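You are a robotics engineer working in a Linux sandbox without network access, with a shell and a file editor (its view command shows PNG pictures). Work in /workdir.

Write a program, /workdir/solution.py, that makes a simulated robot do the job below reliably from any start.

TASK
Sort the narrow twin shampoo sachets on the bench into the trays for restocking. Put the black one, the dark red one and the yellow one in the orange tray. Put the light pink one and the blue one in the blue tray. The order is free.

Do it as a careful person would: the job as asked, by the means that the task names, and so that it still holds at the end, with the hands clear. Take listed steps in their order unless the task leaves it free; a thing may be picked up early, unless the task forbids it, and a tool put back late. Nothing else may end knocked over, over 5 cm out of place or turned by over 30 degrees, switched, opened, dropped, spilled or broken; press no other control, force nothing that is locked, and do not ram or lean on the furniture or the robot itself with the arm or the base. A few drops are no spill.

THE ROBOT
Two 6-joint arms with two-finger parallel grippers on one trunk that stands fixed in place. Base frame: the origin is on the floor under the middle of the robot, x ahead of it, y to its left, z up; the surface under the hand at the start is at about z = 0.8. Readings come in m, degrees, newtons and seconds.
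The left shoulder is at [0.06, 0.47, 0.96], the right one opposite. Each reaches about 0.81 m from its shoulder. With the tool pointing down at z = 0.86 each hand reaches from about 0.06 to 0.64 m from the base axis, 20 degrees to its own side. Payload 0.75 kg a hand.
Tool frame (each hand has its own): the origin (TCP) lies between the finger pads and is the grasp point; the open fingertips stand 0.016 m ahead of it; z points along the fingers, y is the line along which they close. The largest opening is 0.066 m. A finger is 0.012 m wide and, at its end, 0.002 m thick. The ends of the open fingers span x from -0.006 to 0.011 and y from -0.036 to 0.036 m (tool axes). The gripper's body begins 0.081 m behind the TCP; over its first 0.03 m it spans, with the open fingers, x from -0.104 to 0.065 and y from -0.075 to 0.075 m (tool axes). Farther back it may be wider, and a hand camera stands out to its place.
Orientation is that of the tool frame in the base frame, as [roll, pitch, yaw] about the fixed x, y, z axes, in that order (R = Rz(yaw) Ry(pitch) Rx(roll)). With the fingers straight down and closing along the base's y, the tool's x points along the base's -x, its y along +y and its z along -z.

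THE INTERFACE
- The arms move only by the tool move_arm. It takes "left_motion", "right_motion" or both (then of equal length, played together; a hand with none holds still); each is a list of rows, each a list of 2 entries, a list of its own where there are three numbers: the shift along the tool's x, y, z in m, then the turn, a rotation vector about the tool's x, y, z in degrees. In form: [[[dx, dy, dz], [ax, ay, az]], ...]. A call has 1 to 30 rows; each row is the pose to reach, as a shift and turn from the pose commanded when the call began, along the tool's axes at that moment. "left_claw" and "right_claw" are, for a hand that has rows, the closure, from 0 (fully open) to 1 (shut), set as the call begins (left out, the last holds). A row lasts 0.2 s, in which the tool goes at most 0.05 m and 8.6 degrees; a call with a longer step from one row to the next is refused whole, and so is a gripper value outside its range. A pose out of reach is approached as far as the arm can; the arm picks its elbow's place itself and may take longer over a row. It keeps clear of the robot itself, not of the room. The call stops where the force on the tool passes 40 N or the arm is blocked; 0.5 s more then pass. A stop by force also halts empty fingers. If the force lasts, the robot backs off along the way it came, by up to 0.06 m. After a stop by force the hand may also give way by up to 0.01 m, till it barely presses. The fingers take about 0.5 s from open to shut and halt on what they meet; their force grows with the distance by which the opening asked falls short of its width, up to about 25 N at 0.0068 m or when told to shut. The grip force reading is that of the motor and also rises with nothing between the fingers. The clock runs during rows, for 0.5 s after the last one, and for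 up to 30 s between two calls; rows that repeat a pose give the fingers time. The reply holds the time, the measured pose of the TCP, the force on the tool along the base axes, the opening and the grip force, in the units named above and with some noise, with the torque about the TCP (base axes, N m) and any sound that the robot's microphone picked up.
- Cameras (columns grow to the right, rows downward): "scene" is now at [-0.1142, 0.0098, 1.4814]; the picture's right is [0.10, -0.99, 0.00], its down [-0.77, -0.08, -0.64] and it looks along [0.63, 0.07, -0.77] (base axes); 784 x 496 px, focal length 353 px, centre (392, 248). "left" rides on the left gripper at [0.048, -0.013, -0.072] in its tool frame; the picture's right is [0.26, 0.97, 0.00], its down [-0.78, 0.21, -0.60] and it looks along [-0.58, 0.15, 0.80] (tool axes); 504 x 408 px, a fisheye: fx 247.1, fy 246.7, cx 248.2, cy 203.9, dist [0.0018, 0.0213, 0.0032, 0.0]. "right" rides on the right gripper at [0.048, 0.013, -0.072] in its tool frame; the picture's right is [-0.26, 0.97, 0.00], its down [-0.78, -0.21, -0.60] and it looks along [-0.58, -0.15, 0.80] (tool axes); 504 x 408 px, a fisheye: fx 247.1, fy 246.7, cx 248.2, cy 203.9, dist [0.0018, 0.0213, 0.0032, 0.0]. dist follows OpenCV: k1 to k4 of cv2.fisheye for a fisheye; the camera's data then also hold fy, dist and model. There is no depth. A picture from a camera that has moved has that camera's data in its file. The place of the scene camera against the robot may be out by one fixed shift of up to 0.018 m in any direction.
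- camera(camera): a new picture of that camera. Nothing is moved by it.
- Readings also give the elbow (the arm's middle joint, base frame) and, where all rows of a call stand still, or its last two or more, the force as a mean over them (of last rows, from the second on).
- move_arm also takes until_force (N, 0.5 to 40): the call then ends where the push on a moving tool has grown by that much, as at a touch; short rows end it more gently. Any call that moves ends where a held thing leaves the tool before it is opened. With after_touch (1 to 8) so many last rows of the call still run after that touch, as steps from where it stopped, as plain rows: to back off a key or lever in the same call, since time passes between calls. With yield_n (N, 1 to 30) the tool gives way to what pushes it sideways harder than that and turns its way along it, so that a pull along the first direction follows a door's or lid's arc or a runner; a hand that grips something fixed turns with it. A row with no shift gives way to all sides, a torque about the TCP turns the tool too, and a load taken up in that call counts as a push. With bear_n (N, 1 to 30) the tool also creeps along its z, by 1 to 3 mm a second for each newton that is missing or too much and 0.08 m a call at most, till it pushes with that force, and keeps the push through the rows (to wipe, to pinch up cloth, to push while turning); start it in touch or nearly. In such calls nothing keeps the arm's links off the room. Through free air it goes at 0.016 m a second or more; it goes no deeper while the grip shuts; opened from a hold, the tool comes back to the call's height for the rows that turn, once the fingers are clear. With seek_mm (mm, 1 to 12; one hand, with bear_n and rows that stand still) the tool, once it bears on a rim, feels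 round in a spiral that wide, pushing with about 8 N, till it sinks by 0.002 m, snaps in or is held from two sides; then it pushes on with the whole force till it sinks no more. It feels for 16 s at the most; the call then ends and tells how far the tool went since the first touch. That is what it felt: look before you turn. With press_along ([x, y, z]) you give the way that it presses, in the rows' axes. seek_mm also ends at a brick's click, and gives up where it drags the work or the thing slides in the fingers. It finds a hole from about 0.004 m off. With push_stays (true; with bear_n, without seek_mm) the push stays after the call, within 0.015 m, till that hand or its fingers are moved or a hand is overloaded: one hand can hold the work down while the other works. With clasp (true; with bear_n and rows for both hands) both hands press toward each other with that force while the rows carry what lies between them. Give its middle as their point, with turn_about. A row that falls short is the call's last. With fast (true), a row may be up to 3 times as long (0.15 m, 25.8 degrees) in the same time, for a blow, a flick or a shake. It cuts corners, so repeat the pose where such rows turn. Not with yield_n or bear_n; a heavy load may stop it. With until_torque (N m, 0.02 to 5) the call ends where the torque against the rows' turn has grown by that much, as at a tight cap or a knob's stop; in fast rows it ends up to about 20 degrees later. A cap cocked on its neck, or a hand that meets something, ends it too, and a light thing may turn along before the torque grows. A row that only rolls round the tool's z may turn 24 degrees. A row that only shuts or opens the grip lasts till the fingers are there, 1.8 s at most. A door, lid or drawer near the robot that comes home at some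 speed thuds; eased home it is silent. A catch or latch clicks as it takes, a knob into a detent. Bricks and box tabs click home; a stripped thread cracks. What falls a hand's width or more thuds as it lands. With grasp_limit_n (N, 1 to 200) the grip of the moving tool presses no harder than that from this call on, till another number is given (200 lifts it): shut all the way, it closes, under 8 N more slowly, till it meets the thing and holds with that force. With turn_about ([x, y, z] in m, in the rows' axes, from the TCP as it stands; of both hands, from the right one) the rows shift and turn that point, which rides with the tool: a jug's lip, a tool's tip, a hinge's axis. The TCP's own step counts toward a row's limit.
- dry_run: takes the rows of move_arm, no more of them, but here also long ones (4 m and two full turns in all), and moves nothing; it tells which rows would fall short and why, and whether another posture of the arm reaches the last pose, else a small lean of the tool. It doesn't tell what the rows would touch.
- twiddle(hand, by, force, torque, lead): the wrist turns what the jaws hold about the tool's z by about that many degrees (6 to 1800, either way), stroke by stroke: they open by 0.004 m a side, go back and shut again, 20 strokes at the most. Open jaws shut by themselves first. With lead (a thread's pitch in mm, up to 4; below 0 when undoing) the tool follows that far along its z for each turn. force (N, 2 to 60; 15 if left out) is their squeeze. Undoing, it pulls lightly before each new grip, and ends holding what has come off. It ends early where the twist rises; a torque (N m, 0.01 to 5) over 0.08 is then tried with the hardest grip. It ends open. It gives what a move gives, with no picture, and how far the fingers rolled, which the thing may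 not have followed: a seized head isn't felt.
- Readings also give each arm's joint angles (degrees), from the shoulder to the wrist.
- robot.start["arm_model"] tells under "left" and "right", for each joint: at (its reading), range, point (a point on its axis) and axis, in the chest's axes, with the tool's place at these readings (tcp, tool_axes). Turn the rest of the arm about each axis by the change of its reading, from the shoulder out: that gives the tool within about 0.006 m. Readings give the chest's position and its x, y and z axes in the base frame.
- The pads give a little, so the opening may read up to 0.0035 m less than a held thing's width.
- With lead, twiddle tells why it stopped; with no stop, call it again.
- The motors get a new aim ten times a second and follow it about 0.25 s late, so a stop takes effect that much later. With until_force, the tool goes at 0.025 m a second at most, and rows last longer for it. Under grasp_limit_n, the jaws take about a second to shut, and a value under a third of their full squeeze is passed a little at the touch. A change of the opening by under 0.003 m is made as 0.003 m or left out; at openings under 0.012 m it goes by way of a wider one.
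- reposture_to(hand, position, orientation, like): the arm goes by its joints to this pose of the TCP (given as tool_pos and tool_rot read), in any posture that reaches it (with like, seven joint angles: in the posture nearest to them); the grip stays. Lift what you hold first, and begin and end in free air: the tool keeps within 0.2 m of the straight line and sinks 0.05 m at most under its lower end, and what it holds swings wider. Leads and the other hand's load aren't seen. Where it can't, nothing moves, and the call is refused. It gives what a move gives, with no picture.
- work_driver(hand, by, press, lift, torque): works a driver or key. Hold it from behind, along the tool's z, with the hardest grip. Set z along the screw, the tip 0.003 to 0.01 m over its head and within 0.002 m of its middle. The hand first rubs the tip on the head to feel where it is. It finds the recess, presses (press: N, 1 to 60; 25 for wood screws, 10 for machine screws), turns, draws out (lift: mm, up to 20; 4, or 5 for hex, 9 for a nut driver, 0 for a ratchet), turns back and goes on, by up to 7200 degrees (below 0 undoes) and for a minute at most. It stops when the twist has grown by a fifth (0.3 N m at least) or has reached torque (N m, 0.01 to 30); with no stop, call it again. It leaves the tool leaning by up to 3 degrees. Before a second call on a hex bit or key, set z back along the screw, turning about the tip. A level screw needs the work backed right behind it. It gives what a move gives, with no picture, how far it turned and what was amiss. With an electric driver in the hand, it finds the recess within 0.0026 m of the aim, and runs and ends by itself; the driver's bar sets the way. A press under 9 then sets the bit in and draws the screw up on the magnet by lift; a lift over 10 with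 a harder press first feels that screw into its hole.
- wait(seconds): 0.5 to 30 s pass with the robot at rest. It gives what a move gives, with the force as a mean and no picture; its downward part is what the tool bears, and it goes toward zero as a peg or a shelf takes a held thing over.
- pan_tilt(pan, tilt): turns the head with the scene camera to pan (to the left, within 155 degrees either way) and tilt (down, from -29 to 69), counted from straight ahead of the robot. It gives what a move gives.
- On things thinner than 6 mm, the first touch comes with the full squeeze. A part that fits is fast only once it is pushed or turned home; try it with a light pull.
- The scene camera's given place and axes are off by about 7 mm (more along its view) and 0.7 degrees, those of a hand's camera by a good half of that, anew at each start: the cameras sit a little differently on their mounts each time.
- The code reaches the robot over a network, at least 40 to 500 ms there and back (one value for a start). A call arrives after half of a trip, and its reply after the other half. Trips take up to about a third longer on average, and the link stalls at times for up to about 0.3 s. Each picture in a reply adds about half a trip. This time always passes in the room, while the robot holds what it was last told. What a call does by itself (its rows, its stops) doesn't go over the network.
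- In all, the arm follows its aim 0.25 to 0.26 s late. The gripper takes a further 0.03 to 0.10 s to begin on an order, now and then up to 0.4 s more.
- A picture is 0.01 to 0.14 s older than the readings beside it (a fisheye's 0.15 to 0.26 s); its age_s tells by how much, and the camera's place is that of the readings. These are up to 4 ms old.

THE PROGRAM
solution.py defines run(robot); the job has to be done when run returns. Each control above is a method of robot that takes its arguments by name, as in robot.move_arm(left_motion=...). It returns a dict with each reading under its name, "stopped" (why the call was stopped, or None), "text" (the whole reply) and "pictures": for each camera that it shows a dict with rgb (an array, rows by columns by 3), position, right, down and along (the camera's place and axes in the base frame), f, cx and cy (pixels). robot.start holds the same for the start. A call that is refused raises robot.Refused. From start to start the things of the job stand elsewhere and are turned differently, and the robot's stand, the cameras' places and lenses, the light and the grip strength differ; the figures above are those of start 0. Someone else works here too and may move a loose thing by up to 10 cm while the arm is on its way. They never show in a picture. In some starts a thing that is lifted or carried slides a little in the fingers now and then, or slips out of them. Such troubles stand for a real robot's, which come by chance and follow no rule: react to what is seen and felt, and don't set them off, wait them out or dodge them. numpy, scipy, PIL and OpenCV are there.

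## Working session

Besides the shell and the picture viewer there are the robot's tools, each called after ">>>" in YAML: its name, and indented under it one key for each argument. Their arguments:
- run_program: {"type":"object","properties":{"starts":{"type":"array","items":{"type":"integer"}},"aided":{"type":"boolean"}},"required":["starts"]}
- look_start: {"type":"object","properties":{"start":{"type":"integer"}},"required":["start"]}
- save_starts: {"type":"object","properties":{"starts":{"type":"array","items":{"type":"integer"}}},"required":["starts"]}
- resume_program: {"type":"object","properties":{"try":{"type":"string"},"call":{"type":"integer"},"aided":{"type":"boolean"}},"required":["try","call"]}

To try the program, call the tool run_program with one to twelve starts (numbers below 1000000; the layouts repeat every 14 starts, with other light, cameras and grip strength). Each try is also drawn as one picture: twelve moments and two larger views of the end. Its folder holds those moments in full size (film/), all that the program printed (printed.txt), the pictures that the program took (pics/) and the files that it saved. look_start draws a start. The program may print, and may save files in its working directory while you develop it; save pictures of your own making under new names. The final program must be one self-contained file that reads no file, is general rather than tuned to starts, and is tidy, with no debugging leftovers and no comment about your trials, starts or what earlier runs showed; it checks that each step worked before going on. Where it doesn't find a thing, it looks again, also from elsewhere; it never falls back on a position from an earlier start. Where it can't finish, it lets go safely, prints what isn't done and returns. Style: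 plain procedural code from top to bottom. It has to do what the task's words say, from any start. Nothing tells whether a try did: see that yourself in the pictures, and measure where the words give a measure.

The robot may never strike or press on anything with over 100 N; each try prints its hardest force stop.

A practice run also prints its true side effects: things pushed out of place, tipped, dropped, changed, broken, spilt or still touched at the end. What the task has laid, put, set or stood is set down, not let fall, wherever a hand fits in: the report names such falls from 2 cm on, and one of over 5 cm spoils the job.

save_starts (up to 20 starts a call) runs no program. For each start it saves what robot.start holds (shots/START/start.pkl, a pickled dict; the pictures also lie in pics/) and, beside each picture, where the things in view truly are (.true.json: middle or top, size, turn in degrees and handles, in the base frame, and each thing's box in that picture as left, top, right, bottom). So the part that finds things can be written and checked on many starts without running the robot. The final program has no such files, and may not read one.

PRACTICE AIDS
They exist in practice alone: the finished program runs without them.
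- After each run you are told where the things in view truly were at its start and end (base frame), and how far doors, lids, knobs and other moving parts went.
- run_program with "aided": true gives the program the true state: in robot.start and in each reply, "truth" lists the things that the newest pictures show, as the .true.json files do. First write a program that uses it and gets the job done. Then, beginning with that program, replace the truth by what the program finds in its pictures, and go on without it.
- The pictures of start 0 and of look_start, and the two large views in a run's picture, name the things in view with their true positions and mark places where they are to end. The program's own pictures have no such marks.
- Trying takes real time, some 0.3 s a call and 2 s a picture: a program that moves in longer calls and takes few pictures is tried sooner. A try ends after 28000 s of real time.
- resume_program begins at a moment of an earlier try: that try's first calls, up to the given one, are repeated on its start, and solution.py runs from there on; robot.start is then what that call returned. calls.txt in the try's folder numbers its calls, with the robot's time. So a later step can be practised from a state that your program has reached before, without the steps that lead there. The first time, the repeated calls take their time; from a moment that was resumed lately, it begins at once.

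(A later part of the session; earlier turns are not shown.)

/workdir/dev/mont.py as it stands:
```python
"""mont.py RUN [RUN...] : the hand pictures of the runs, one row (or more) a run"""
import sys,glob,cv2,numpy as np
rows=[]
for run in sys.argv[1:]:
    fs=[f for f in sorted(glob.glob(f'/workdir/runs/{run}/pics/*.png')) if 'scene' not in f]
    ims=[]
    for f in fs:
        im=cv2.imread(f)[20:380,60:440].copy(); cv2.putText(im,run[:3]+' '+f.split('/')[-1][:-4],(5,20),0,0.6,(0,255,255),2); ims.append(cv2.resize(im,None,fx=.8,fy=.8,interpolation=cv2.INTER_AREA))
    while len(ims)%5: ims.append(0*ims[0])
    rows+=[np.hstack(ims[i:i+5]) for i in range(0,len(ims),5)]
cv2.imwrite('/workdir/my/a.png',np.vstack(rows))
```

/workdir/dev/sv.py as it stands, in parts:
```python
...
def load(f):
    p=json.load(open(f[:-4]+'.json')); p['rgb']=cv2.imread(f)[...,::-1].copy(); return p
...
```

View /workdir/my/a.png

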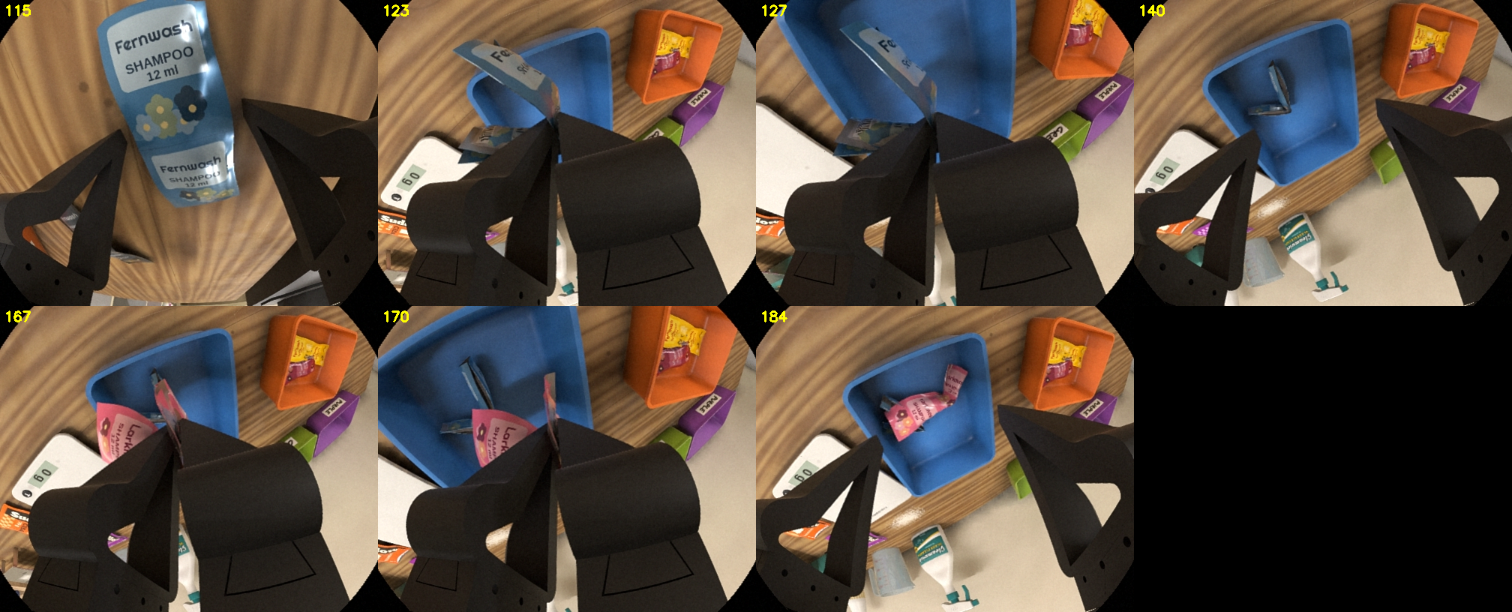

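>>> run_program:
  starts: [54,55,56,57,58,59,60,61,62,63,64,65]

```text
start 54: the program ran to its end; ended at 282 s after 192 calls; force stops 0; side effects: none; picture: runs/027_start54/film.png
truly, at the start (base frame, m): shampoo twin sachet middle [0.261, -0.096, 0.808], turned -179.0 degrees; softener tray middle [0.564, -0.112, 0.83], turned 1.0 degrees; shampoo twin sachet middle [0.415, 0.103, 0.809], turned 149.0 degrees; orange powder tray middle [0.609, 0.101, 0.83], turned -82.0 degrees; shampoo twin sachet middle [0.311, -0.408, 0.808], turned -14.0 degrees; shampoo twin sachet middle [0.277, 0.079, 0.809], turned 51.0 degrees; shampoo twin sachet middle [0.434, 0.291, 0.808], turned 153.0 degrees; kitchen scale tare button middle [0.514, -0.44, 0.819], slid to -0.0 (shut 0.0, open 0.002); kitchen scale middle [0.6, -0.385, 0.809], turned -90.0 degrees
truly, at the end (base frame, m): shampoo twin sachet middle [0.55, -0.122, 0.808]; softener tray middle [0.564, -0.112, 0.83], turned 1.0 degrees; shampoo twin sachet middle [0.637, 0.089, 0.817]; orange powder tray middle [0.609, 0.101, 0.83], turned -82.0 degrees; shampoo twin sachet middle [0.569, -0.087, 0.81]; shampoo twin sachet middle [0.573, 0.1, 0.81]; shampoo twin sachet middle [0.635, 0.1, 0.81]; kitchen scale tare button middle [0.514, -0.44, 0.819], slid to -0.0 (shut 0.0, open 0.002)
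truly, parts that move: kitchen scale tare button slides from 0 (shut) to 2 (open) mm: -0 at the start, -0 to -0 on the way, -0 at the end; right bench drawer slides from 0 (shut) to 330 (open) mm: 0 at the start, 0 to 0 on the way, 0 at the end; left bench drawer slides from 0 (shut) to 330 (open) mm: 0 at the start, 0 to 0 on the way, 0 at the end

start 55: the program ran to its end; ended at 309 s after 213 calls; force stops 0; side effects: none; picture: runs/027_start55/film.png
truly, at the start (base frame, m): shampoo twin sachet middle [0.39, -0.101, 0.808], turned -87.0 degrees; softener tray middle [0.594, -0.107, 0.83], turned 162.0 degrees; shampoo twin sachet middle [0.261, 0.225, 0.809], turned -6.0 degrees; orange powder tray middle [0.667, 0.218, 0.83], turned -163.0 degrees; shampoo twin sachet middle [0.247, -0.192, 0.808], turned 152.0 degrees; shampoo twin sachet middle [0.371, 0.047, 0.809], turned 74.0 degrees; shampoo twin sachet middle [0.543, 0.417, 0.808], turned 67.0 degrees
truly, at the end (base frame, m): shampoo twin sachet middle [0.585, -0.141, 0.808]; softener tray middle [0.594, -0.107, 0.83], turned 162.0 degrees; shampoo twin sachet middle [0.663, 0.201, 0.809]; orange powder tray middle [0.667, 0.218, 0.83], turned -163.0 degrees; shampoo twin sachet middle [0.601, -0.099, 0.81]; shampoo twin sachet middle [0.635, 0.255, 0.809]; shampoo twin sachet middle [0.658, 0.202, 0.821]; kitchen scale tare button middle [0.514, -0.39, 0.819], slid to -0.0 (shut 0.0, open 0.002)
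truly, parts that move: kitchen scale tare button slides from 0 (shut) to 2 (open) mm: -0 at the start, -0 to -0 on the way, -0 at the end; spray bottle trigger turns from 0 (shut) to 20 (open) degrees: -0 at the start, -0 to -0 on the way, -0 at the end; middle bench drawer slides from 0 (shut) to 330 (open) mm: -0 at the start, -0 to -0 on the way, -0 at the end

start 56: the program ran to its end; ended at 401 s after 231 calls; force stops 0; side effects: none; picture: runs/027_start56/film.png
truly, at the start (base frame, m): shampoo twin sachet middle [0.281, -0.04, 0.808], turned 95.0 degrees; softener tray middle [0.579, -0.046, 0.83], turned 3.0 degrees; shampoo twin sachet middle [0.325, 0.374, 0.809], turned 107.0 degrees; orange powder tray middle [0.605, 0.175, 0.83], turned 97.0 degrees; shampoo twin sachet middle [0.263, -0.227, 0.808], turned 80.0 degrees; shampoo twin sachet middle [0.346, 0.211, 0.809], turned 93.0 degrees; shampoo twin sachet middle [0.546, 0.472, 0.808], turned -23.0 degrees; kitchen scale tare button middle [0.514, -0.34, 0.819], slid to -0.0 (shut 0.0, open 0.002)
truly, at the end (base frame, m): shampoo twin sachet middle [0.567, -0.049, 0.81]; softener tray middle [0.579, -0.046, 0.83], turned 3.0 degrees; shampoo twin sachet middle [0.553, 0.201, 0.813]; orange powder tray middle [0.603, 0.175, 0.83], turned 98.0 degrees; shampoo twin sachet middle [0.581, -0.009, 0.81]; shampoo twin sachet middle [0.564, 0.172, 0.812]; shampoo twin sachet middle [0.56, 0.191, 0.817]; kitchen scale tare button middle [0.514, -0.34, 0.819], slid to -0.0 (shut 0.0, open 0.002)
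truly, parts that move: kitchen scale tare button slides from 0 (shut) to 2 (open) mm: -0 at the start, -0 to -0 on the way, -0 at the end; middle bench drawer slides from 0 (shut) to 330 (open) mm: -0 at the start, -0 to -0 on the way, -0 at the end; left bench drawer slides from 0 (shut) to 330 (open) mm: 0 at the start, 0 to 0 on the way, 0 at the end; spray bottle trigger turns from 0 (shut) to 20 (open) degrees: -0 at the start, -0 to -0 on the way, -0 at the end
The black sachet was laid in the orange tray and is nowhere else, but it shows poorly there.

start 57: the program ran to its end; ended at 360 s after 215 calls; force stops 1, the hardest at 40 N; side effects: none; picture: runs/027_start57/film.png
truly, at the start (base frame, m): shampoo twin sachet middle [0.324, -0.086, 0.808], turned -175.0 degrees; softener tray middle [0.482, -0.081, 0.83], turned -85.0 degrees; shampoo twin sachet middle [0.282, 0.221, 0.809], turned 35.0 degrees; orange powder tray middle [0.606, 0.166, 0.83], turned -73.0 degrees; shampoo twin sachet middle [0.368, -0.306, 0.808], turned 118.0 degrees; shampoo twin sachet middle [0.288, 0.065, 0.809], turned -150.0 degrees; shampoo twin sachet middle [0.4, 0.375, 0.808], turned 115.0 degrees; left bench drawer middle [0.407, 0.263, 0.664], slid to 0.0 (shut 0.0, open 0.33)
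truly, at the end (base frame, m): shampoo twin sachet middle [0.504, -0.078, 0.809]; softener tray middle [0.482, -0.081, 0.83], turned -85.0 degrees; shampoo twin sachet middle [0.62, 0.159, 0.812]; orange powder tray middle [0.606, 0.166, 0.83], turned -72.0 degrees; shampoo twin sachet middle [0.457, -0.085, 0.809]; shampoo twin sachet middle [0.661, 0.172, 0.814]; shampoo twin sachet middle [0.577, 0.173, 0.81]; kitchen scale tare button middle [0.514, -0.39, 0.819], slid to -0.0 (shut 0.0, open 0.002)
truly, parts that move: left bench drawer slides from 0 (shut) to 330 (open) mm: 0 at the start, 0 to 0 on the way, 0 at the end; kitchen scale tare button slides from 0 (shut) to 2 (open) mm: -0 at the start, -0 to -0 on the way, -0 at the end; right bench drawer slides from 0 (shut) to 330 (open) mm: 0 at the start, 0 to 0 on the way, 0 at the end

start 58: the program ran to its end; ended at 301 s after 199 calls; force stops 0; side effects: none; picture: runs/027_start58/film.png
truly, at the start (base frame, m): shampoo twin sachet middle [0.309, -0.113, 0.808], turned 135.0 degrees; softener tray middle [0.661, -0.132, 0.83], turned 171.0 degrees; shampoo twin sachet middle [0.378, 0.204, 0.809], turned -42.0 degrees; orange powder tray middle [0.604, 0.111, 0.83], turned 90.0 degrees; shampoo twin sachet middle [0.433, -0.256, 0.808], turned 56.0 degrees; shampoo twin sachet middle [0.45, -0.111, 0.809], turned 3.0 degrees; shampoo twin sachet middle [0.555, 0.411, 0.808], turned 68.0 degrees; left bench drawer middle [0.457, 0.213, 0.664], slid to 0.0 (shut 0.0, open 0.33)
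truly, at the end (base frame, m): shampoo twin sachet middle [0.661, -0.171, 0.809]; softener tray middle [0.661, -0.132, 0.83], turned 171.0 degrees; shampoo twin sachet middle [0.622, 0.091, 0.809]; orange powder tray middle [0.604, 0.111, 0.83], turned 90.0 degrees; shampoo twin sachet middle [0.64, -0.123, 0.812]; shampoo twin sachet middle [0.645, 0.113, 0.816]; shampoo twin sachet middle [0.568, 0.137, 0.81]
truly, parts that move: left bench drawer slides from 0 (shut) to 330 (open) mm: 0 at the start, 0 to 0 on the way, 0 at the end; middle bench drawer slides from 0 (shut) to 330 (open) mm: -0 at the start, -0 to -0 on the way, -0 at the end; kitchen scale tare button slides from 0 (shut) to 2 (open) mm: -0 at the start, -0 to -0 on the way, -0 at the end; spray bottle trigger turns from 0 (shut) to 20 (open) degrees: -0 at the start, -0 to -0 on the way, -0 at the end

start 59: the program ran to its end; ended at 312 s after 201 calls; force stops 0; side effects: none; picture: runs/027_start59/film.png
truly, at the start (base frame, m): shampoo twin sachet middle [0.303, -0.004, 0.808], turned -144.0 degrees; softener tray middle [0.53, -0.037, 0.83], turned -170.0 degrees; shampoo twin sachet middle [0.28, 0.165, 0.809], turned 146.0 degrees; orange powder tray middle [0.654, 0.173, 0.83], turned 15.0 degrees; shampoo twin sachet middle [0.369, -0.213, 0.808], turned -154.0 degrees; shampoo twin sachet middle [0.491, 0.137, 0.809], turned 0.0 degrees; shampoo twin sachet middle [0.471, 0.511, 0.808], turned 72.0 degrees; kitchen scale tare button middle [0.514, -0.34, 0.819], slid to -0.0 (shut 0.0, open 0.002)
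truly, at the end (base frame, m): shampoo twin sachet middle [0.518, -0.043, 0.809]; softener tray middle [0.53, -0.037, 0.83], turned -170.0 degrees; shampoo twin sachet middle [0.669, 0.178, 0.817]; orange powder tray middle [0.655, 0.173, 0.83], turned 15.0 degrees; shampoo twin sachet middle [0.528, -0.006, 0.813]; shampoo twin sachet middle [0.634, 0.143, 0.822]; shampoo twin sachet middle [0.656, 0.197, 0.811]
truly, parts that move: kitchen scale tare button slides from 0 (shut) to 2 (open) mm: -0 at the start, -0 to -0 on the way, -0 at the end

start 60: the program ran to its end; ended at 321 s after 213 calls; force stops 1, the hardest at 40 N; side effects: none; picture: runs/027_start60/film.png
truly, at the start (base frame, m): shampoo twin sachet middle [0.437, -0.152, 0.808], turned 174.0 degrees; softener tray middle [0.656, -0.197, 0.83], turned 48.0 degrees; shampoo twin sachet middle [0.388, 0.229, 0.809], turned 16.0 degrees; orange powder tray middle [0.587, 0.044, 0.83], turned -161.0 degrees; shampoo twin sachet middle [0.31, -0.249, 0.808], turned 47.0 degrees; shampoo twin sachet middle [0.267, -0.034, 0.809], turned 101.0 degrees; shampoo twin sachet middle [0.513, 0.249, 0.808], turned -98.0 degrees; left bench drawer middle [0.407, 0.163, 0.664], slid to 0.0 (shut 0.0, open 0.33)
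truly, at the end (base frame, m): shampoo twin sachet middle [0.669, -0.208, 0.812]; softener tray middle [0.656, -0.197, 0.83], turned 48.0 degrees; shampoo twin sachet middle [0.558, 0.064, 0.814]; orange powder tray middle [0.587, 0.044, 0.83], turned -161.0 degrees; shampoo twin sachet middle [0.643, -0.188, 0.809]; shampoo twin sachet middle [0.563, 0.058, 0.819]; shampoo twin sachet middle [0.573, 0.061, 0.814]; kitchen scale tare button middle [0.514, -0.49, 0.819], slid to -0.0 (shut 0.0, open 0.002)
truly, parts that move: left bench drawer slides from 0 (shut) to 330 (open) mm: 0 at the start, 0 to 0 on the way, 0 at the end; kitchen scale tare button slides from 0 (shut) to 2 (open) mm: -0 at the start, -0 to -0 on the way, -0 at the end; middle bench drawer slides from 0 (shut) to 330 (open) mm: -0 at the start, -0 to -0 on the way, -0 at the end; spray bottle trigger turns from 0 (shut) to 20 (open) degrees: -0 at the start, -0 to -0 on the way, -0 at the end
The black sachet was laid in the orange tray and is nowhere else, but it shows poorly there.

start 61: the program ran to its end; ended at 366 s after 196 calls; force stops 0; side effects: none; picture: runs/027_start61/film.png
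truly, at the start (base frame, m): shampoo twin sachet middle [0.26, -0.115, 0.808], turned -52.0 degrees; softener tray middle [0.585, -0.083, 0.83], turned 21.0 degrees; shampoo twin sachet middle [0.392, 0.137, 0.809], turned -172.0 degrees; orange powder tray middle [0.625, 0.149, 0.83], turned -150.0 degrees; shampoo twin sachet middle [0.258, -0.268, 0.808], turned 81.0 degrees; shampoo twin sachet middle [0.302, 0.076, 0.809], turned -169.0 degrees; shampoo twin sachet middle [0.349, 0.341, 0.808], turned -64.0 degrees
truly, at the end (base frame, m): shampoo twin sachet middle [0.58, -0.057, 0.808]; softener tray middle [0.585, -0.083, 0.83], turned 21.0 degrees; shampoo twin sachet middle [0.63, 0.13, 0.82]; orange powder tray middle [0.625, 0.149, 0.83], turned -150.0 degrees; shampoo twin sachet middle [0.588, -0.111, 0.809]; shampoo twin sachet middle [0.646, 0.129, 0.809]; shampoo twin sachet middle [0.605, 0.167, 0.809]; kitchen scale tare button middle [0.514, -0.39, 0.819], slid to -0.0 (shut 0.0, open 0.002)
truly, parts that move: kitchen scale tare button slides from 0 (shut) to 2 (open) mm: -0 at the start, -0 to -0 on the way, -0 at the end; middle bench drawer slides from 0 (shut) to 330 (open) mm: -0 at the start, -0 to -0 on the way, -0 at the end; spray bottle trigger turns from 0 (shut) to 20 (open) degrees: -0 at the start, -0 to -0 on the way, -0 at the end

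start 62: the program ran to its end; ended at 344 s after 198 calls; force stops 0; side effects: none; picture: runs/027_start62/film.png
truly, at the start (base frame, m): shampoo twin sachet middle [0.289, -0.119, 0.808], turned 53.0 degrees; softener tray middle [0.66, -0.076, 0.83], turned 14.0 degrees; shampoo twin sachet middle [0.286, 0.233, 0.809], turned -152.0 degrees; orange powder tray middle [0.618, 0.123, 0.83], turned 176.0 degrees; shampoo twin sachet middle [0.393, -0.307, 0.808], turned 63.0 degrees; shampoo twin sachet middle [0.411, 0.105, 0.809], turned 22.0 degrees; shampoo twin sachet middle [0.465, 0.357, 0.808], turned 103.0 degrees; kitchen scale middle [0.6, -0.335, 0.809], turned -90.0 degrees
truly, at the end (base frame, m): shampoo twin sachet middle [0.659, -0.054, 0.809]; softener tray middle [0.66, -0.076, 0.83], turned 14.0 degrees; shampoo twin sachet middle [0.613, 0.087, 0.809]; orange powder tray middle [0.618, 0.123, 0.83], turned 176.0 degrees; shampoo twin sachet middle [0.642, -0.107, 0.809]; shampoo twin sachet middle [0.609, 0.107, 0.82]; shampoo twin sachet middle [0.603, 0.155, 0.81]; kitchen scale tare button middle [0.514, -0.39, 0.819], slid to -0.0 (shut 0.0, open 0.002)
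truly, parts that move: kitchen scale tare button slides from 0 (shut) to 2 (open) mm: -0 at the start, -0 to -0 on the way, -0 at the end; right bench drawer slides from 0 (shut) to 330 (open) mm: 0 at the start, 0 to 0 on the way, 0 at the end; spray bottle trigger turns from 0 (shut) to 20 (open) degrees: -0 at the start, -0 to -0 on the way, -0 at the end

start 63: the program ran to its end; ended at 343 s after 229 calls; force stops 0; side effects: none; picture: runs/027_start63/film.png
truly, at the start (base frame, m): shampoo twin sachet middle [0.418, -0.375, 0.808], turned -164.0 degrees; softener tray middle [0.596, -0.349, 0.83], turned -7.0 degrees; shampoo twin sachet middle [0.351, 0.157, 0.809], turned -7.0 degrees; orange powder tray middle [0.561, -0.107, 0.83], turned 165.0 degrees; shampoo twin sachet middle [0.294, -0.345, 0.808], turned -102.0 degrees; shampoo twin sachet middle [0.251, -0.087, 0.809], turned -147.0 degrees; shampoo twin sachet middle [0.554, 0.139, 0.808], turned 58.0 degrees
truly, at the end (base frame, m): shampoo twin sachet middle [0.595, -0.348, 0.808]; softener tray middle [0.587, -0.369, 0.83], turned -6.0 degrees; shampoo twin sachet middle [0.552, -0.064, 0.808]; orange powder tray middle [0.561, -0.107, 0.83], turned 165.0 degrees; shampoo twin sachet middle [0.602, -0.381, 0.809]; shampoo twin sachet middle [0.548, -0.13, 0.809]; shampoo twin sachet middle [0.569, -0.095, 0.814]; kitchen scale tare button middle [0.514, -0.59, 0.819], slid to -0.0 (shut 0.0, open 0.002)
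truly, parts that move: kitchen scale tare button slides from 0 (shut) to 2 (open) mm: -0 at the start, -0 to -0 on the way, -0 at the end; spray bottle trigger turns from 0 (shut) to 20 (open) degrees: -0 at the start, -0 to -0 on the way, -0 at the end

start 64: the program ran to its end; ended at 310 s after 209 calls; force stops 0; side effects: none; picture: runs/027_start64/film.png
truly, at the start (base frame, m): shampoo twin sachet middle [0.395, -0.091, 0.808], turned 90.0 degrees; softener tray middle [0.627, -0.177, 0.83], turned -177.0 degrees; shampoo twin sachet middle [0.288, 0.203, 0.809], turned -90.0 degrees; orange powder tray middle [0.591, 0.058, 0.83], turned -83.0 degrees; shampoo twin sachet middle [0.33, -0.21, 0.808], turned -62.0 degrees; shampoo twin sachet middle [0.351, 0.008, 0.809], turned -101.0 degrees; shampoo twin sachet middle [0.527, 0.389, 0.808], turned -171.0 degrees; left bench drawer middle [0.407, 0.213, 0.664], slid to 0.0 (shut 0.0, open 0.33)
truly, at the end (base frame, m): shampoo twin sachet middle [0.633, -0.197, 0.809]; softener tray middle [0.627, -0.178, 0.83], turned -177.0 degrees; shampoo twin sachet middle [0.617, 0.09, 0.817]; orange powder tray middle [0.581, 0.062, 0.83], turned -81.0 degrees; shampoo twin sachet middle [0.625, -0.155, 0.81]; shampoo twin sachet middle [0.609, 0.052, 0.818]; shampoo twin sachet middle [0.622, 0.046, 0.811]; kitchen scale tare button middle [0.514, -0.44, 0.819], slid to -0.0 (shut 0.0, open 0.002)
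truly, parts that move: left bench drawer slides from 0 (shut) to 330 (open) mm: 0 at the start, 0 to 0 on the way, 0 at the end; kitchen scale tare button slides from 0 (shut) to 2 (open) mm: -0 at the start, -0 to -0 on the way, -0 at the end; middle bench drawer slides from 0 (shut) to 330 (open) mm: -0 at the start, -0 to -0 on the way, -0 at the end; spray bottle trigger turns from 0 (shut) to 20 (open) degrees: -0 at the start, -0 to -0 on the way, -0 at the end
The black sachet was laid in the orange tray and is nowhere else, but it shows poorly there.

start 65: the program ran to its end; ended at 274 s after 196 calls; force stops 0; side effects: none; picture: runs/027_start65/film.png
truly, at the start (base frame, m): shampoo twin sachet middle [0.463, -0.178, 0.808], turned 168.0 degrees; softener tray middle [0.67, -0.168, 0.83], turned 91.0 degrees; shampoo twin sachet middle [0.341, 0.224, 0.809], turned 55.0 degrees; orange powder tray middle [0.527, 0.079, 0.83], turned -90.0 degrees; shampoo twin sachet middle [0.418, -0.451, 0.808], turned 1.0 degrees; shampoo twin sachet middle [0.271, -0.009, 0.809], turned 93.0 degrees; shampoo twin sachet middle [0.419, 0.329, 0.808], turned 90.0 degrees
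truly, at the end (base frame, m): shampoo twin sachet middle [0.637, -0.163, 0.808]; softener tray middle [0.671, -0.168, 0.83], turned 92.0 degrees; shampoo twin sachet middle [0.491, 0.055, 0.818]; orange powder tray middle [0.521, 0.076, 0.83], turned -90.0 degrees; shampoo twin sachet middle [0.684, -0.17, 0.81]; shampoo twin sachet middle [0.509, 0.078, 0.815]; shampoo twin sachet middle [0.486, 0.088, 0.817]; kitchen scale tare button middle [0.514, -0.49, 0.819], slid to -0.0 (shut 0.0, open 0.002)
truly, parts that move: kitchen scale tare button slides from 0 (shut) to 2 (open) mm: -0 at the start, -0 to -0 on the way, -0 at the end; spray bottle trigger turns from 0 (shut) to 20 (open) degrees: -0 at the start, -0 to -0 on the way, -0 at the end; right bench drawer slides from 0 (shut) to 330 (open) mm: 0 at the start, 0 to 0 on the way, 0 at the end; left bench drawer slides from 0 (shut) to 330 (open) mm: 0 at the start, 0 to 0 on the way, 0 at the end; middle bench drawer slides from 0 (shut) to 330 (open) mm: -0 at the start, -0 to -0 on the way, -0 at the end
```

```bash
cd /workdir/dev; cat > chk2.py <<'EOF'
import numpy as np
# blue, blue tray, dark red, orange tray, pink, black, yellow ; then tray starts
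E={54:[(.55,-.122,.808),(.564,-.112,1),(.637,.089,.817),(.609,.101,-82),(.569,-.087,.81),(.573,.1,.81),(.635,.1,.81),(.564,-.112),(.609,.101)],
55:[(.585,-.141,.808),(.594,-.107,162),(.663,.201,.809),(.667,.218,-163),(.601,-.099,.81),(.635,.255,.809),(.658,.202,.821),(.594,-.107),(.667,.218)],
56:[(.567,-.049,.81),(.579,-.046,3),(.553,.201,.813),(.603,.175,98),(.581,-.009,.81),(.564,.172,.812),(.56,.191,.817),(.579,-.046),(.605,.175)],
57:[(.504,-.078,.809),(.482,-.081,-85),(.62,.159,.812),(.606,.166,-72),(.457,-.085,.809),(.661,.172,.814),(.577,.173,.81),(.482,-.081),(.606,.166)],
58:[(.661,-.171,.809),(.661,-.132,171),(.622,.091,.809),(.604,.111,90),(.64,-.123,.812),(.645,.113,.816),(.568,.137,.81),(.661,-.132),(.604,.111)],
59:[(.518,-.043,.809),(.53,-.037,-170),(.669,.178,.817),(.655,.173,15),(.528,-.006,.813),(.634,.143,.822),(.656,.197,.811),(.53,-.037),(.654,.173)],
60:[(.669,-.208,.812),(.656,-.197,48),(.558,.064,.814),(.587,.044,-161),(.643,-.188,.809),(.563,.058,.819),(.573,.061,.814),(.656,-.197),(.587,.044)],
61:[(.58,-.057,.808),(.585,-.083,21),(.63,.13,.82),(.625,.149,-150),(.588,-.111,.809),(.646,.129,.809),(.605,.167,.809),(.585,-.083),(.625,.149)],
62:[(.659,-.054,.809),(.66,-.076,14),(.613,.087,.809),(.618,.123,176),(.642,-.107,.809),(.609,.107,.82),(.603,.155,.81),(.66,-.076),(.618,.123)],
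63:[(.595,-.348,.808),(.587,-.369,-6),(.552,-.064,.808),(.561,-.107,165),(.602,-.381,.809),(.548,-.13,.809),(.569,-.095,.814),(.596,-.349),(.561,-.107)],
64:[(.633,-.197,.809),(.627,-.178,-177),(.617,.09,.817),(.581,.062,-81),(.625,-.155,.81),(.609,.052,.818),(.622,.046,.811),(.627,-.177),(.591,.058)],
65:[(.637,-.163,.808),(.671,-.168,92),(.491,.055,.818),(.521,.076,-90),(.684,-.17,.81),(.509,.078,.815),(.486,.088,.817),(.67,-.168),(.527,.079)]}
for s,(b,B,r,O,p,k,y,B0,O0) in E.items():
    out=[]
    for n,q,T in(('blue',b,B),('pink',p,B),('red',r,O),('black',k,O),('yellow',y,O)):
        a=np.radians(T[2]); d=np.subtract(q[:2],T[:2]); u,v=d@[np.cos(a),np.sin(a)],d@[-np.sin(a),np.cos(a)]
        out.append(f'{n} {1000*u:+.0f},{1000*v:+.0f},z{1000*(q[2]-.8):.0f}'+('' if abs(u)<.089 and abs(v)<.059 and q[2]<.84 else ' OUT'))
    print(s,' | '.join(out),'|| trays moved mm',round(1000*np.hypot(*np.subtract(B[:2],B0))),round(1000*np.hypot(*np.subtract(O[:2],O0))))
EOF
python chk2.py; for s in 54 55 56 57 58 59 60 61 62 63 64 65; do cmp ../runs/027_start$s/solution.py ../solution.py; done; head -30 ../runs/027_start57/calls.txt | cut -c1-200; grep -il "stop\|thud" ../runs/027_*/calls.txt
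```

```text
54 blue -14,-10,z8 | pink +5,+25,z10 | red +16,+26,z17 | black -4,-36,z10 | yellow +5,+26,z10 || trays moved mm 0 0
55 blue -2,+35,z8 | pink -4,-10,z10 | red +9,+15,z9 | black +20,-45,z9 | yellow +13,+13,z21 || trays moved mm 0 0
56 blue -12,-2,z10 | pink +4,+37,z10 | red +33,+46,z13 | black +2,+39,z12 | yellow +22,+40,z17 || trays moved mm 0 2
57 blue -1,+22,z9 | pink +2,-25,z9 | red +11,+11,z12 | black +11,+54,z14 | yellow -16,-25,z10 || trays moved mm 0 0
58 blue -6,+39,z9 | pink +22,-6,z12 | red -20,-18,z9 | black +2,-41,z16 | yellow +26,+36,z10 || trays moved mm 0 0
59 blue +13,+4,z9 | pink -3,-31,z13 | red +15,+1,z17 | black -28,-24,z22 | yellow +7,+23,z11 || trays moved mm 0 1
60 blue +1,-17,z12 | pink -2,+16,z9 | red +21,-28,z14 | black +18,-21,z19 | yellow +8,-21,z14 || trays moved mm 0 0
61 blue +5,+26,z8 | pink -7,-27,z9 | red +5,+19,z20 | black -8,+28,z9 | yellow +8,-26,z9 || trays moved mm 0 0
62 blue +4,+22,z9 | pink -25,-26,z9 | red +2,+36,z9 | black +8,+17,z20 | yellow +17,-31,z10 || trays moved mm 0 0
63 blue +6,+22,z8 | pink +16,-10,z9 | red +20,-39,z8 | black +7,+26,z9 | yellow -5,-14,z14 || trays moved mm 22 0
64 blue -5,+19,z9 | pink +1,-23,z10 | red -22,+40,z17 | black +14,+26,z18 | yellow +22,+38,z11 || trays moved mm 1 11
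65 blue +6,+34,z8 | pink -2,-13,z10 | red +21,-30,z18 | black -2,-12,z15 | yellow -12,-35,z17 || trays moved mm 1 7
1 0.3 s camera
2 0.8 s camera
3 4.4 s move_arm
4 8.3 s move_arm
5 9.8 s pan_tilt
6 10.3 s camera
7 18.3 s move_arm
8 18.8 s camera
9 20.6 s move_arm
10 21.9 s move_arm
11 22.2 s camera
12 24.4 s move_arm
13 25.7 s move_arm
14 26.0 s camera
15 28.0 s move_arm
16 28.6 s camera
17 30.4 s move_arm
18 31.9 s move_arm
19 33.8 s move_arm
20 35.6 s move_arm
21 37.6 s move_arm
22 38.0 s camera
23 39.7 s move_arm
24 42.2 s move_arm
25 43.6 s move_arm
26 45.8 s move_arm
27 47.1 s move_arm
28 50.4 s move_arm
29 51.7 s move_arm
30 52.1 s camera
```

```bash
cd /workdir; cat > dev/endpics.py <<'EOF'
"""last hand picture over each tray + the last scene picture at pan 0, a tile a run"""
import sys,glob,json,cv2,numpy as np
tiles=[]
for run in sorted(glob.glob(f'/workdir/runs/{sys.argv[1]}_*')):
    fs=sorted(glob.glob(run+'/pics/*scene.png'))
    fs=[f for f in fs if abs(json.load(open(f[:-3]+'json'))['along'][1])<0.1]
    f=fs[-1]; c=json.load(open(f[:-3]+'json')); im=cv2.imread(f)
    hsv=cv2.cvtColor(im,cv2.COLOR_BGR2HSV); m=(hsv[...,0]>100)&(hsv[...,0]<115)&(hsv[...,1]>150)&(hsv[...,2]>60); m[:, :250]=0; m[:,580:]=0; m[300:]=0
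    y,x=np.median(np.argwhere(m),axis=0).astype(int)
    t=cv2.resize(im[y-45:y+40,x-135:x+50],None,fx=2.6,fy=2.6,interpolation=cv2.INTER_CUBIC)
    cv2.putText(t,run[-2:],(5,20),0,.7,(0,255,255),2); tiles.append(t)
cv2.imwrite('/workdir/my/a.png',np.vstack([np.hstack(tiles[i:i+3]) for i in range(0,len(tiles),3)]))
EOF
python dev/endpics.py 027
```

```text
(no output)
```

View /workdir/my/a.png

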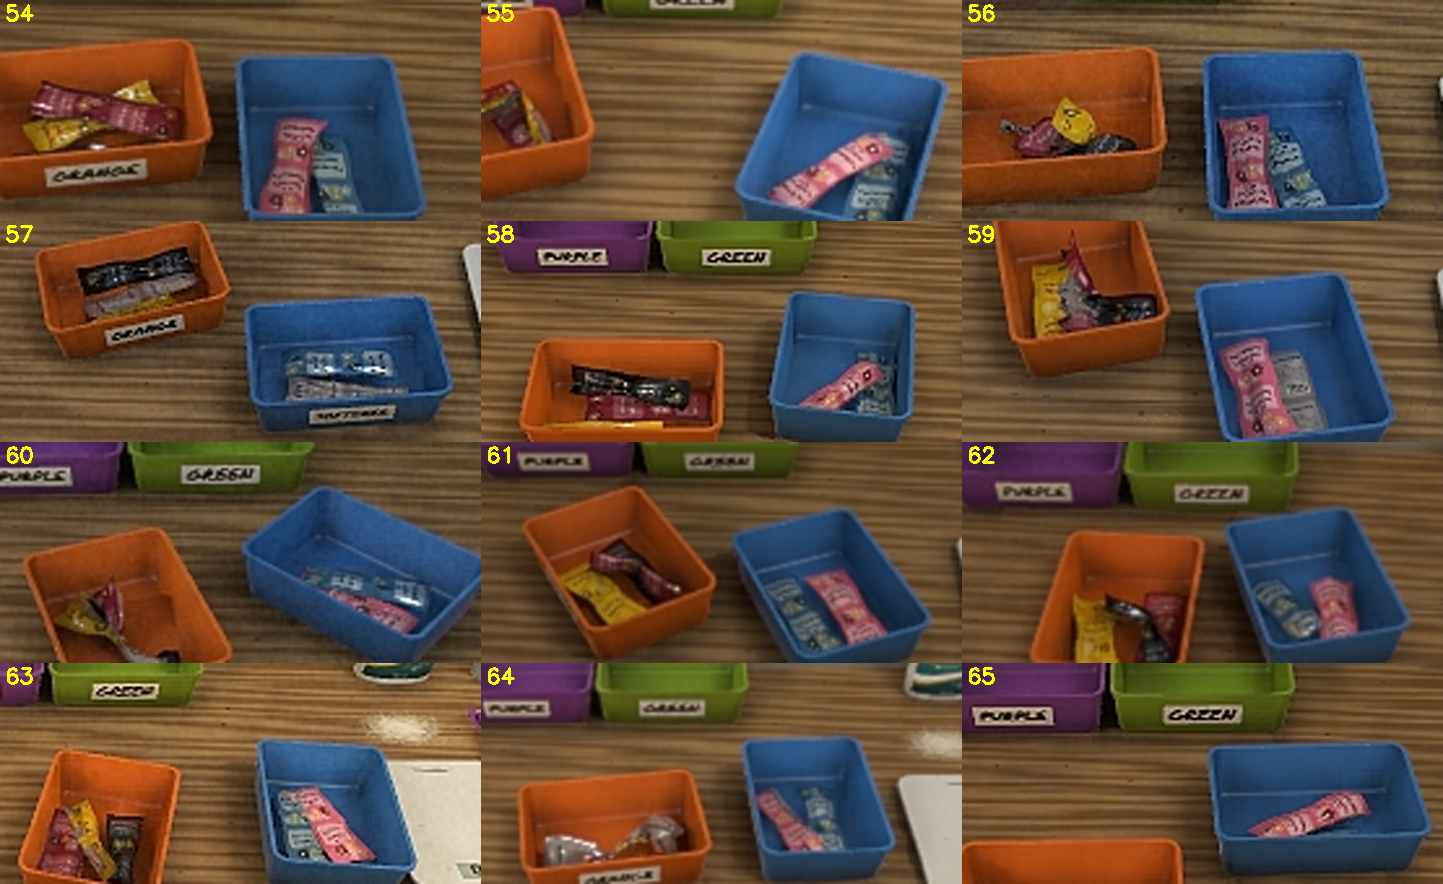

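```bash
cd /workdir; for d in runs/027_*; do echo $d $(ls $d/pics/*.png | sed 's/.*_//; s/.png//' | cut -c1 | tr -d '\n'); done; grep -v "^[0-9]* [0-9.]* s \(camera\|move_arm\|pan_tilt\)$" runs/027_*/calls.txt | head; cat runs/027_*/printed.txt; python dev/mont.py 027_start63; cp my/a.png my/b.png; python dev/mont.py 027_start56; python -c "
import cv2;print(cv2.imread('my/a.png').shape,cv2.imread('my/b.png').shape)"
```

```text
runs/027_start54 lrslrsrrrrrrrsrrrrrrrslllllllslllllllsllllllls
runs/027_start55 lrslrslllsllllllllslllllllsrrrrrrrsrrrrrrrsllllllls
runs/027_start56 lrslrslllsllllllllslllllllsrrrrrrrsrrrrrrrslllllllssslrssslr
runs/027_start57 lrslrsrrrrrrrrsrrrrrrrslllllllslllllllslllllllls
runs/027_start58 lrslrsllllllllslllllllsrrrrrrrsrrrrrrrsllllllls
runs/027_start59 lrslrsrrrrrrrrsrrrrrrrslllllllslllllllsllllllls
runs/027_start60 lrslrsrrrrrrrsrrrrrrrslllllllslllllllslllllllssslr
runs/027_start61 lrslrsrrrrrrrsrrrrrrrsllllllllslllllllsllllllls
runs/027_start62 lrslrslllllllslllllllsrrrrrrrsrrrrrrrsllllllls
runs/027_start63 lrslrsrrrrrrrsrrrrrrrsrrrrrrrsrrrrrrrrslllllsrrrrrrrs
runs/027_start64 lrslrsrrrrrrrrrsrrrrrrrslllllllslllllllslllllllssslr
runs/027_start65 lrslrsllllllllslllllllsrrrrrrrsrrrrrrrsllllllls
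The black sachet was laid in the orange tray and is nowhere else, but it shows poorly there.
The black sachet was laid in the orange tray and is nowhere else, but it shows poorly there.
The black sachet was laid in the orange tray and is nowhere else, but it shows poorly there.
(2880, 1520, 3) (2592, 1520, 3)
```

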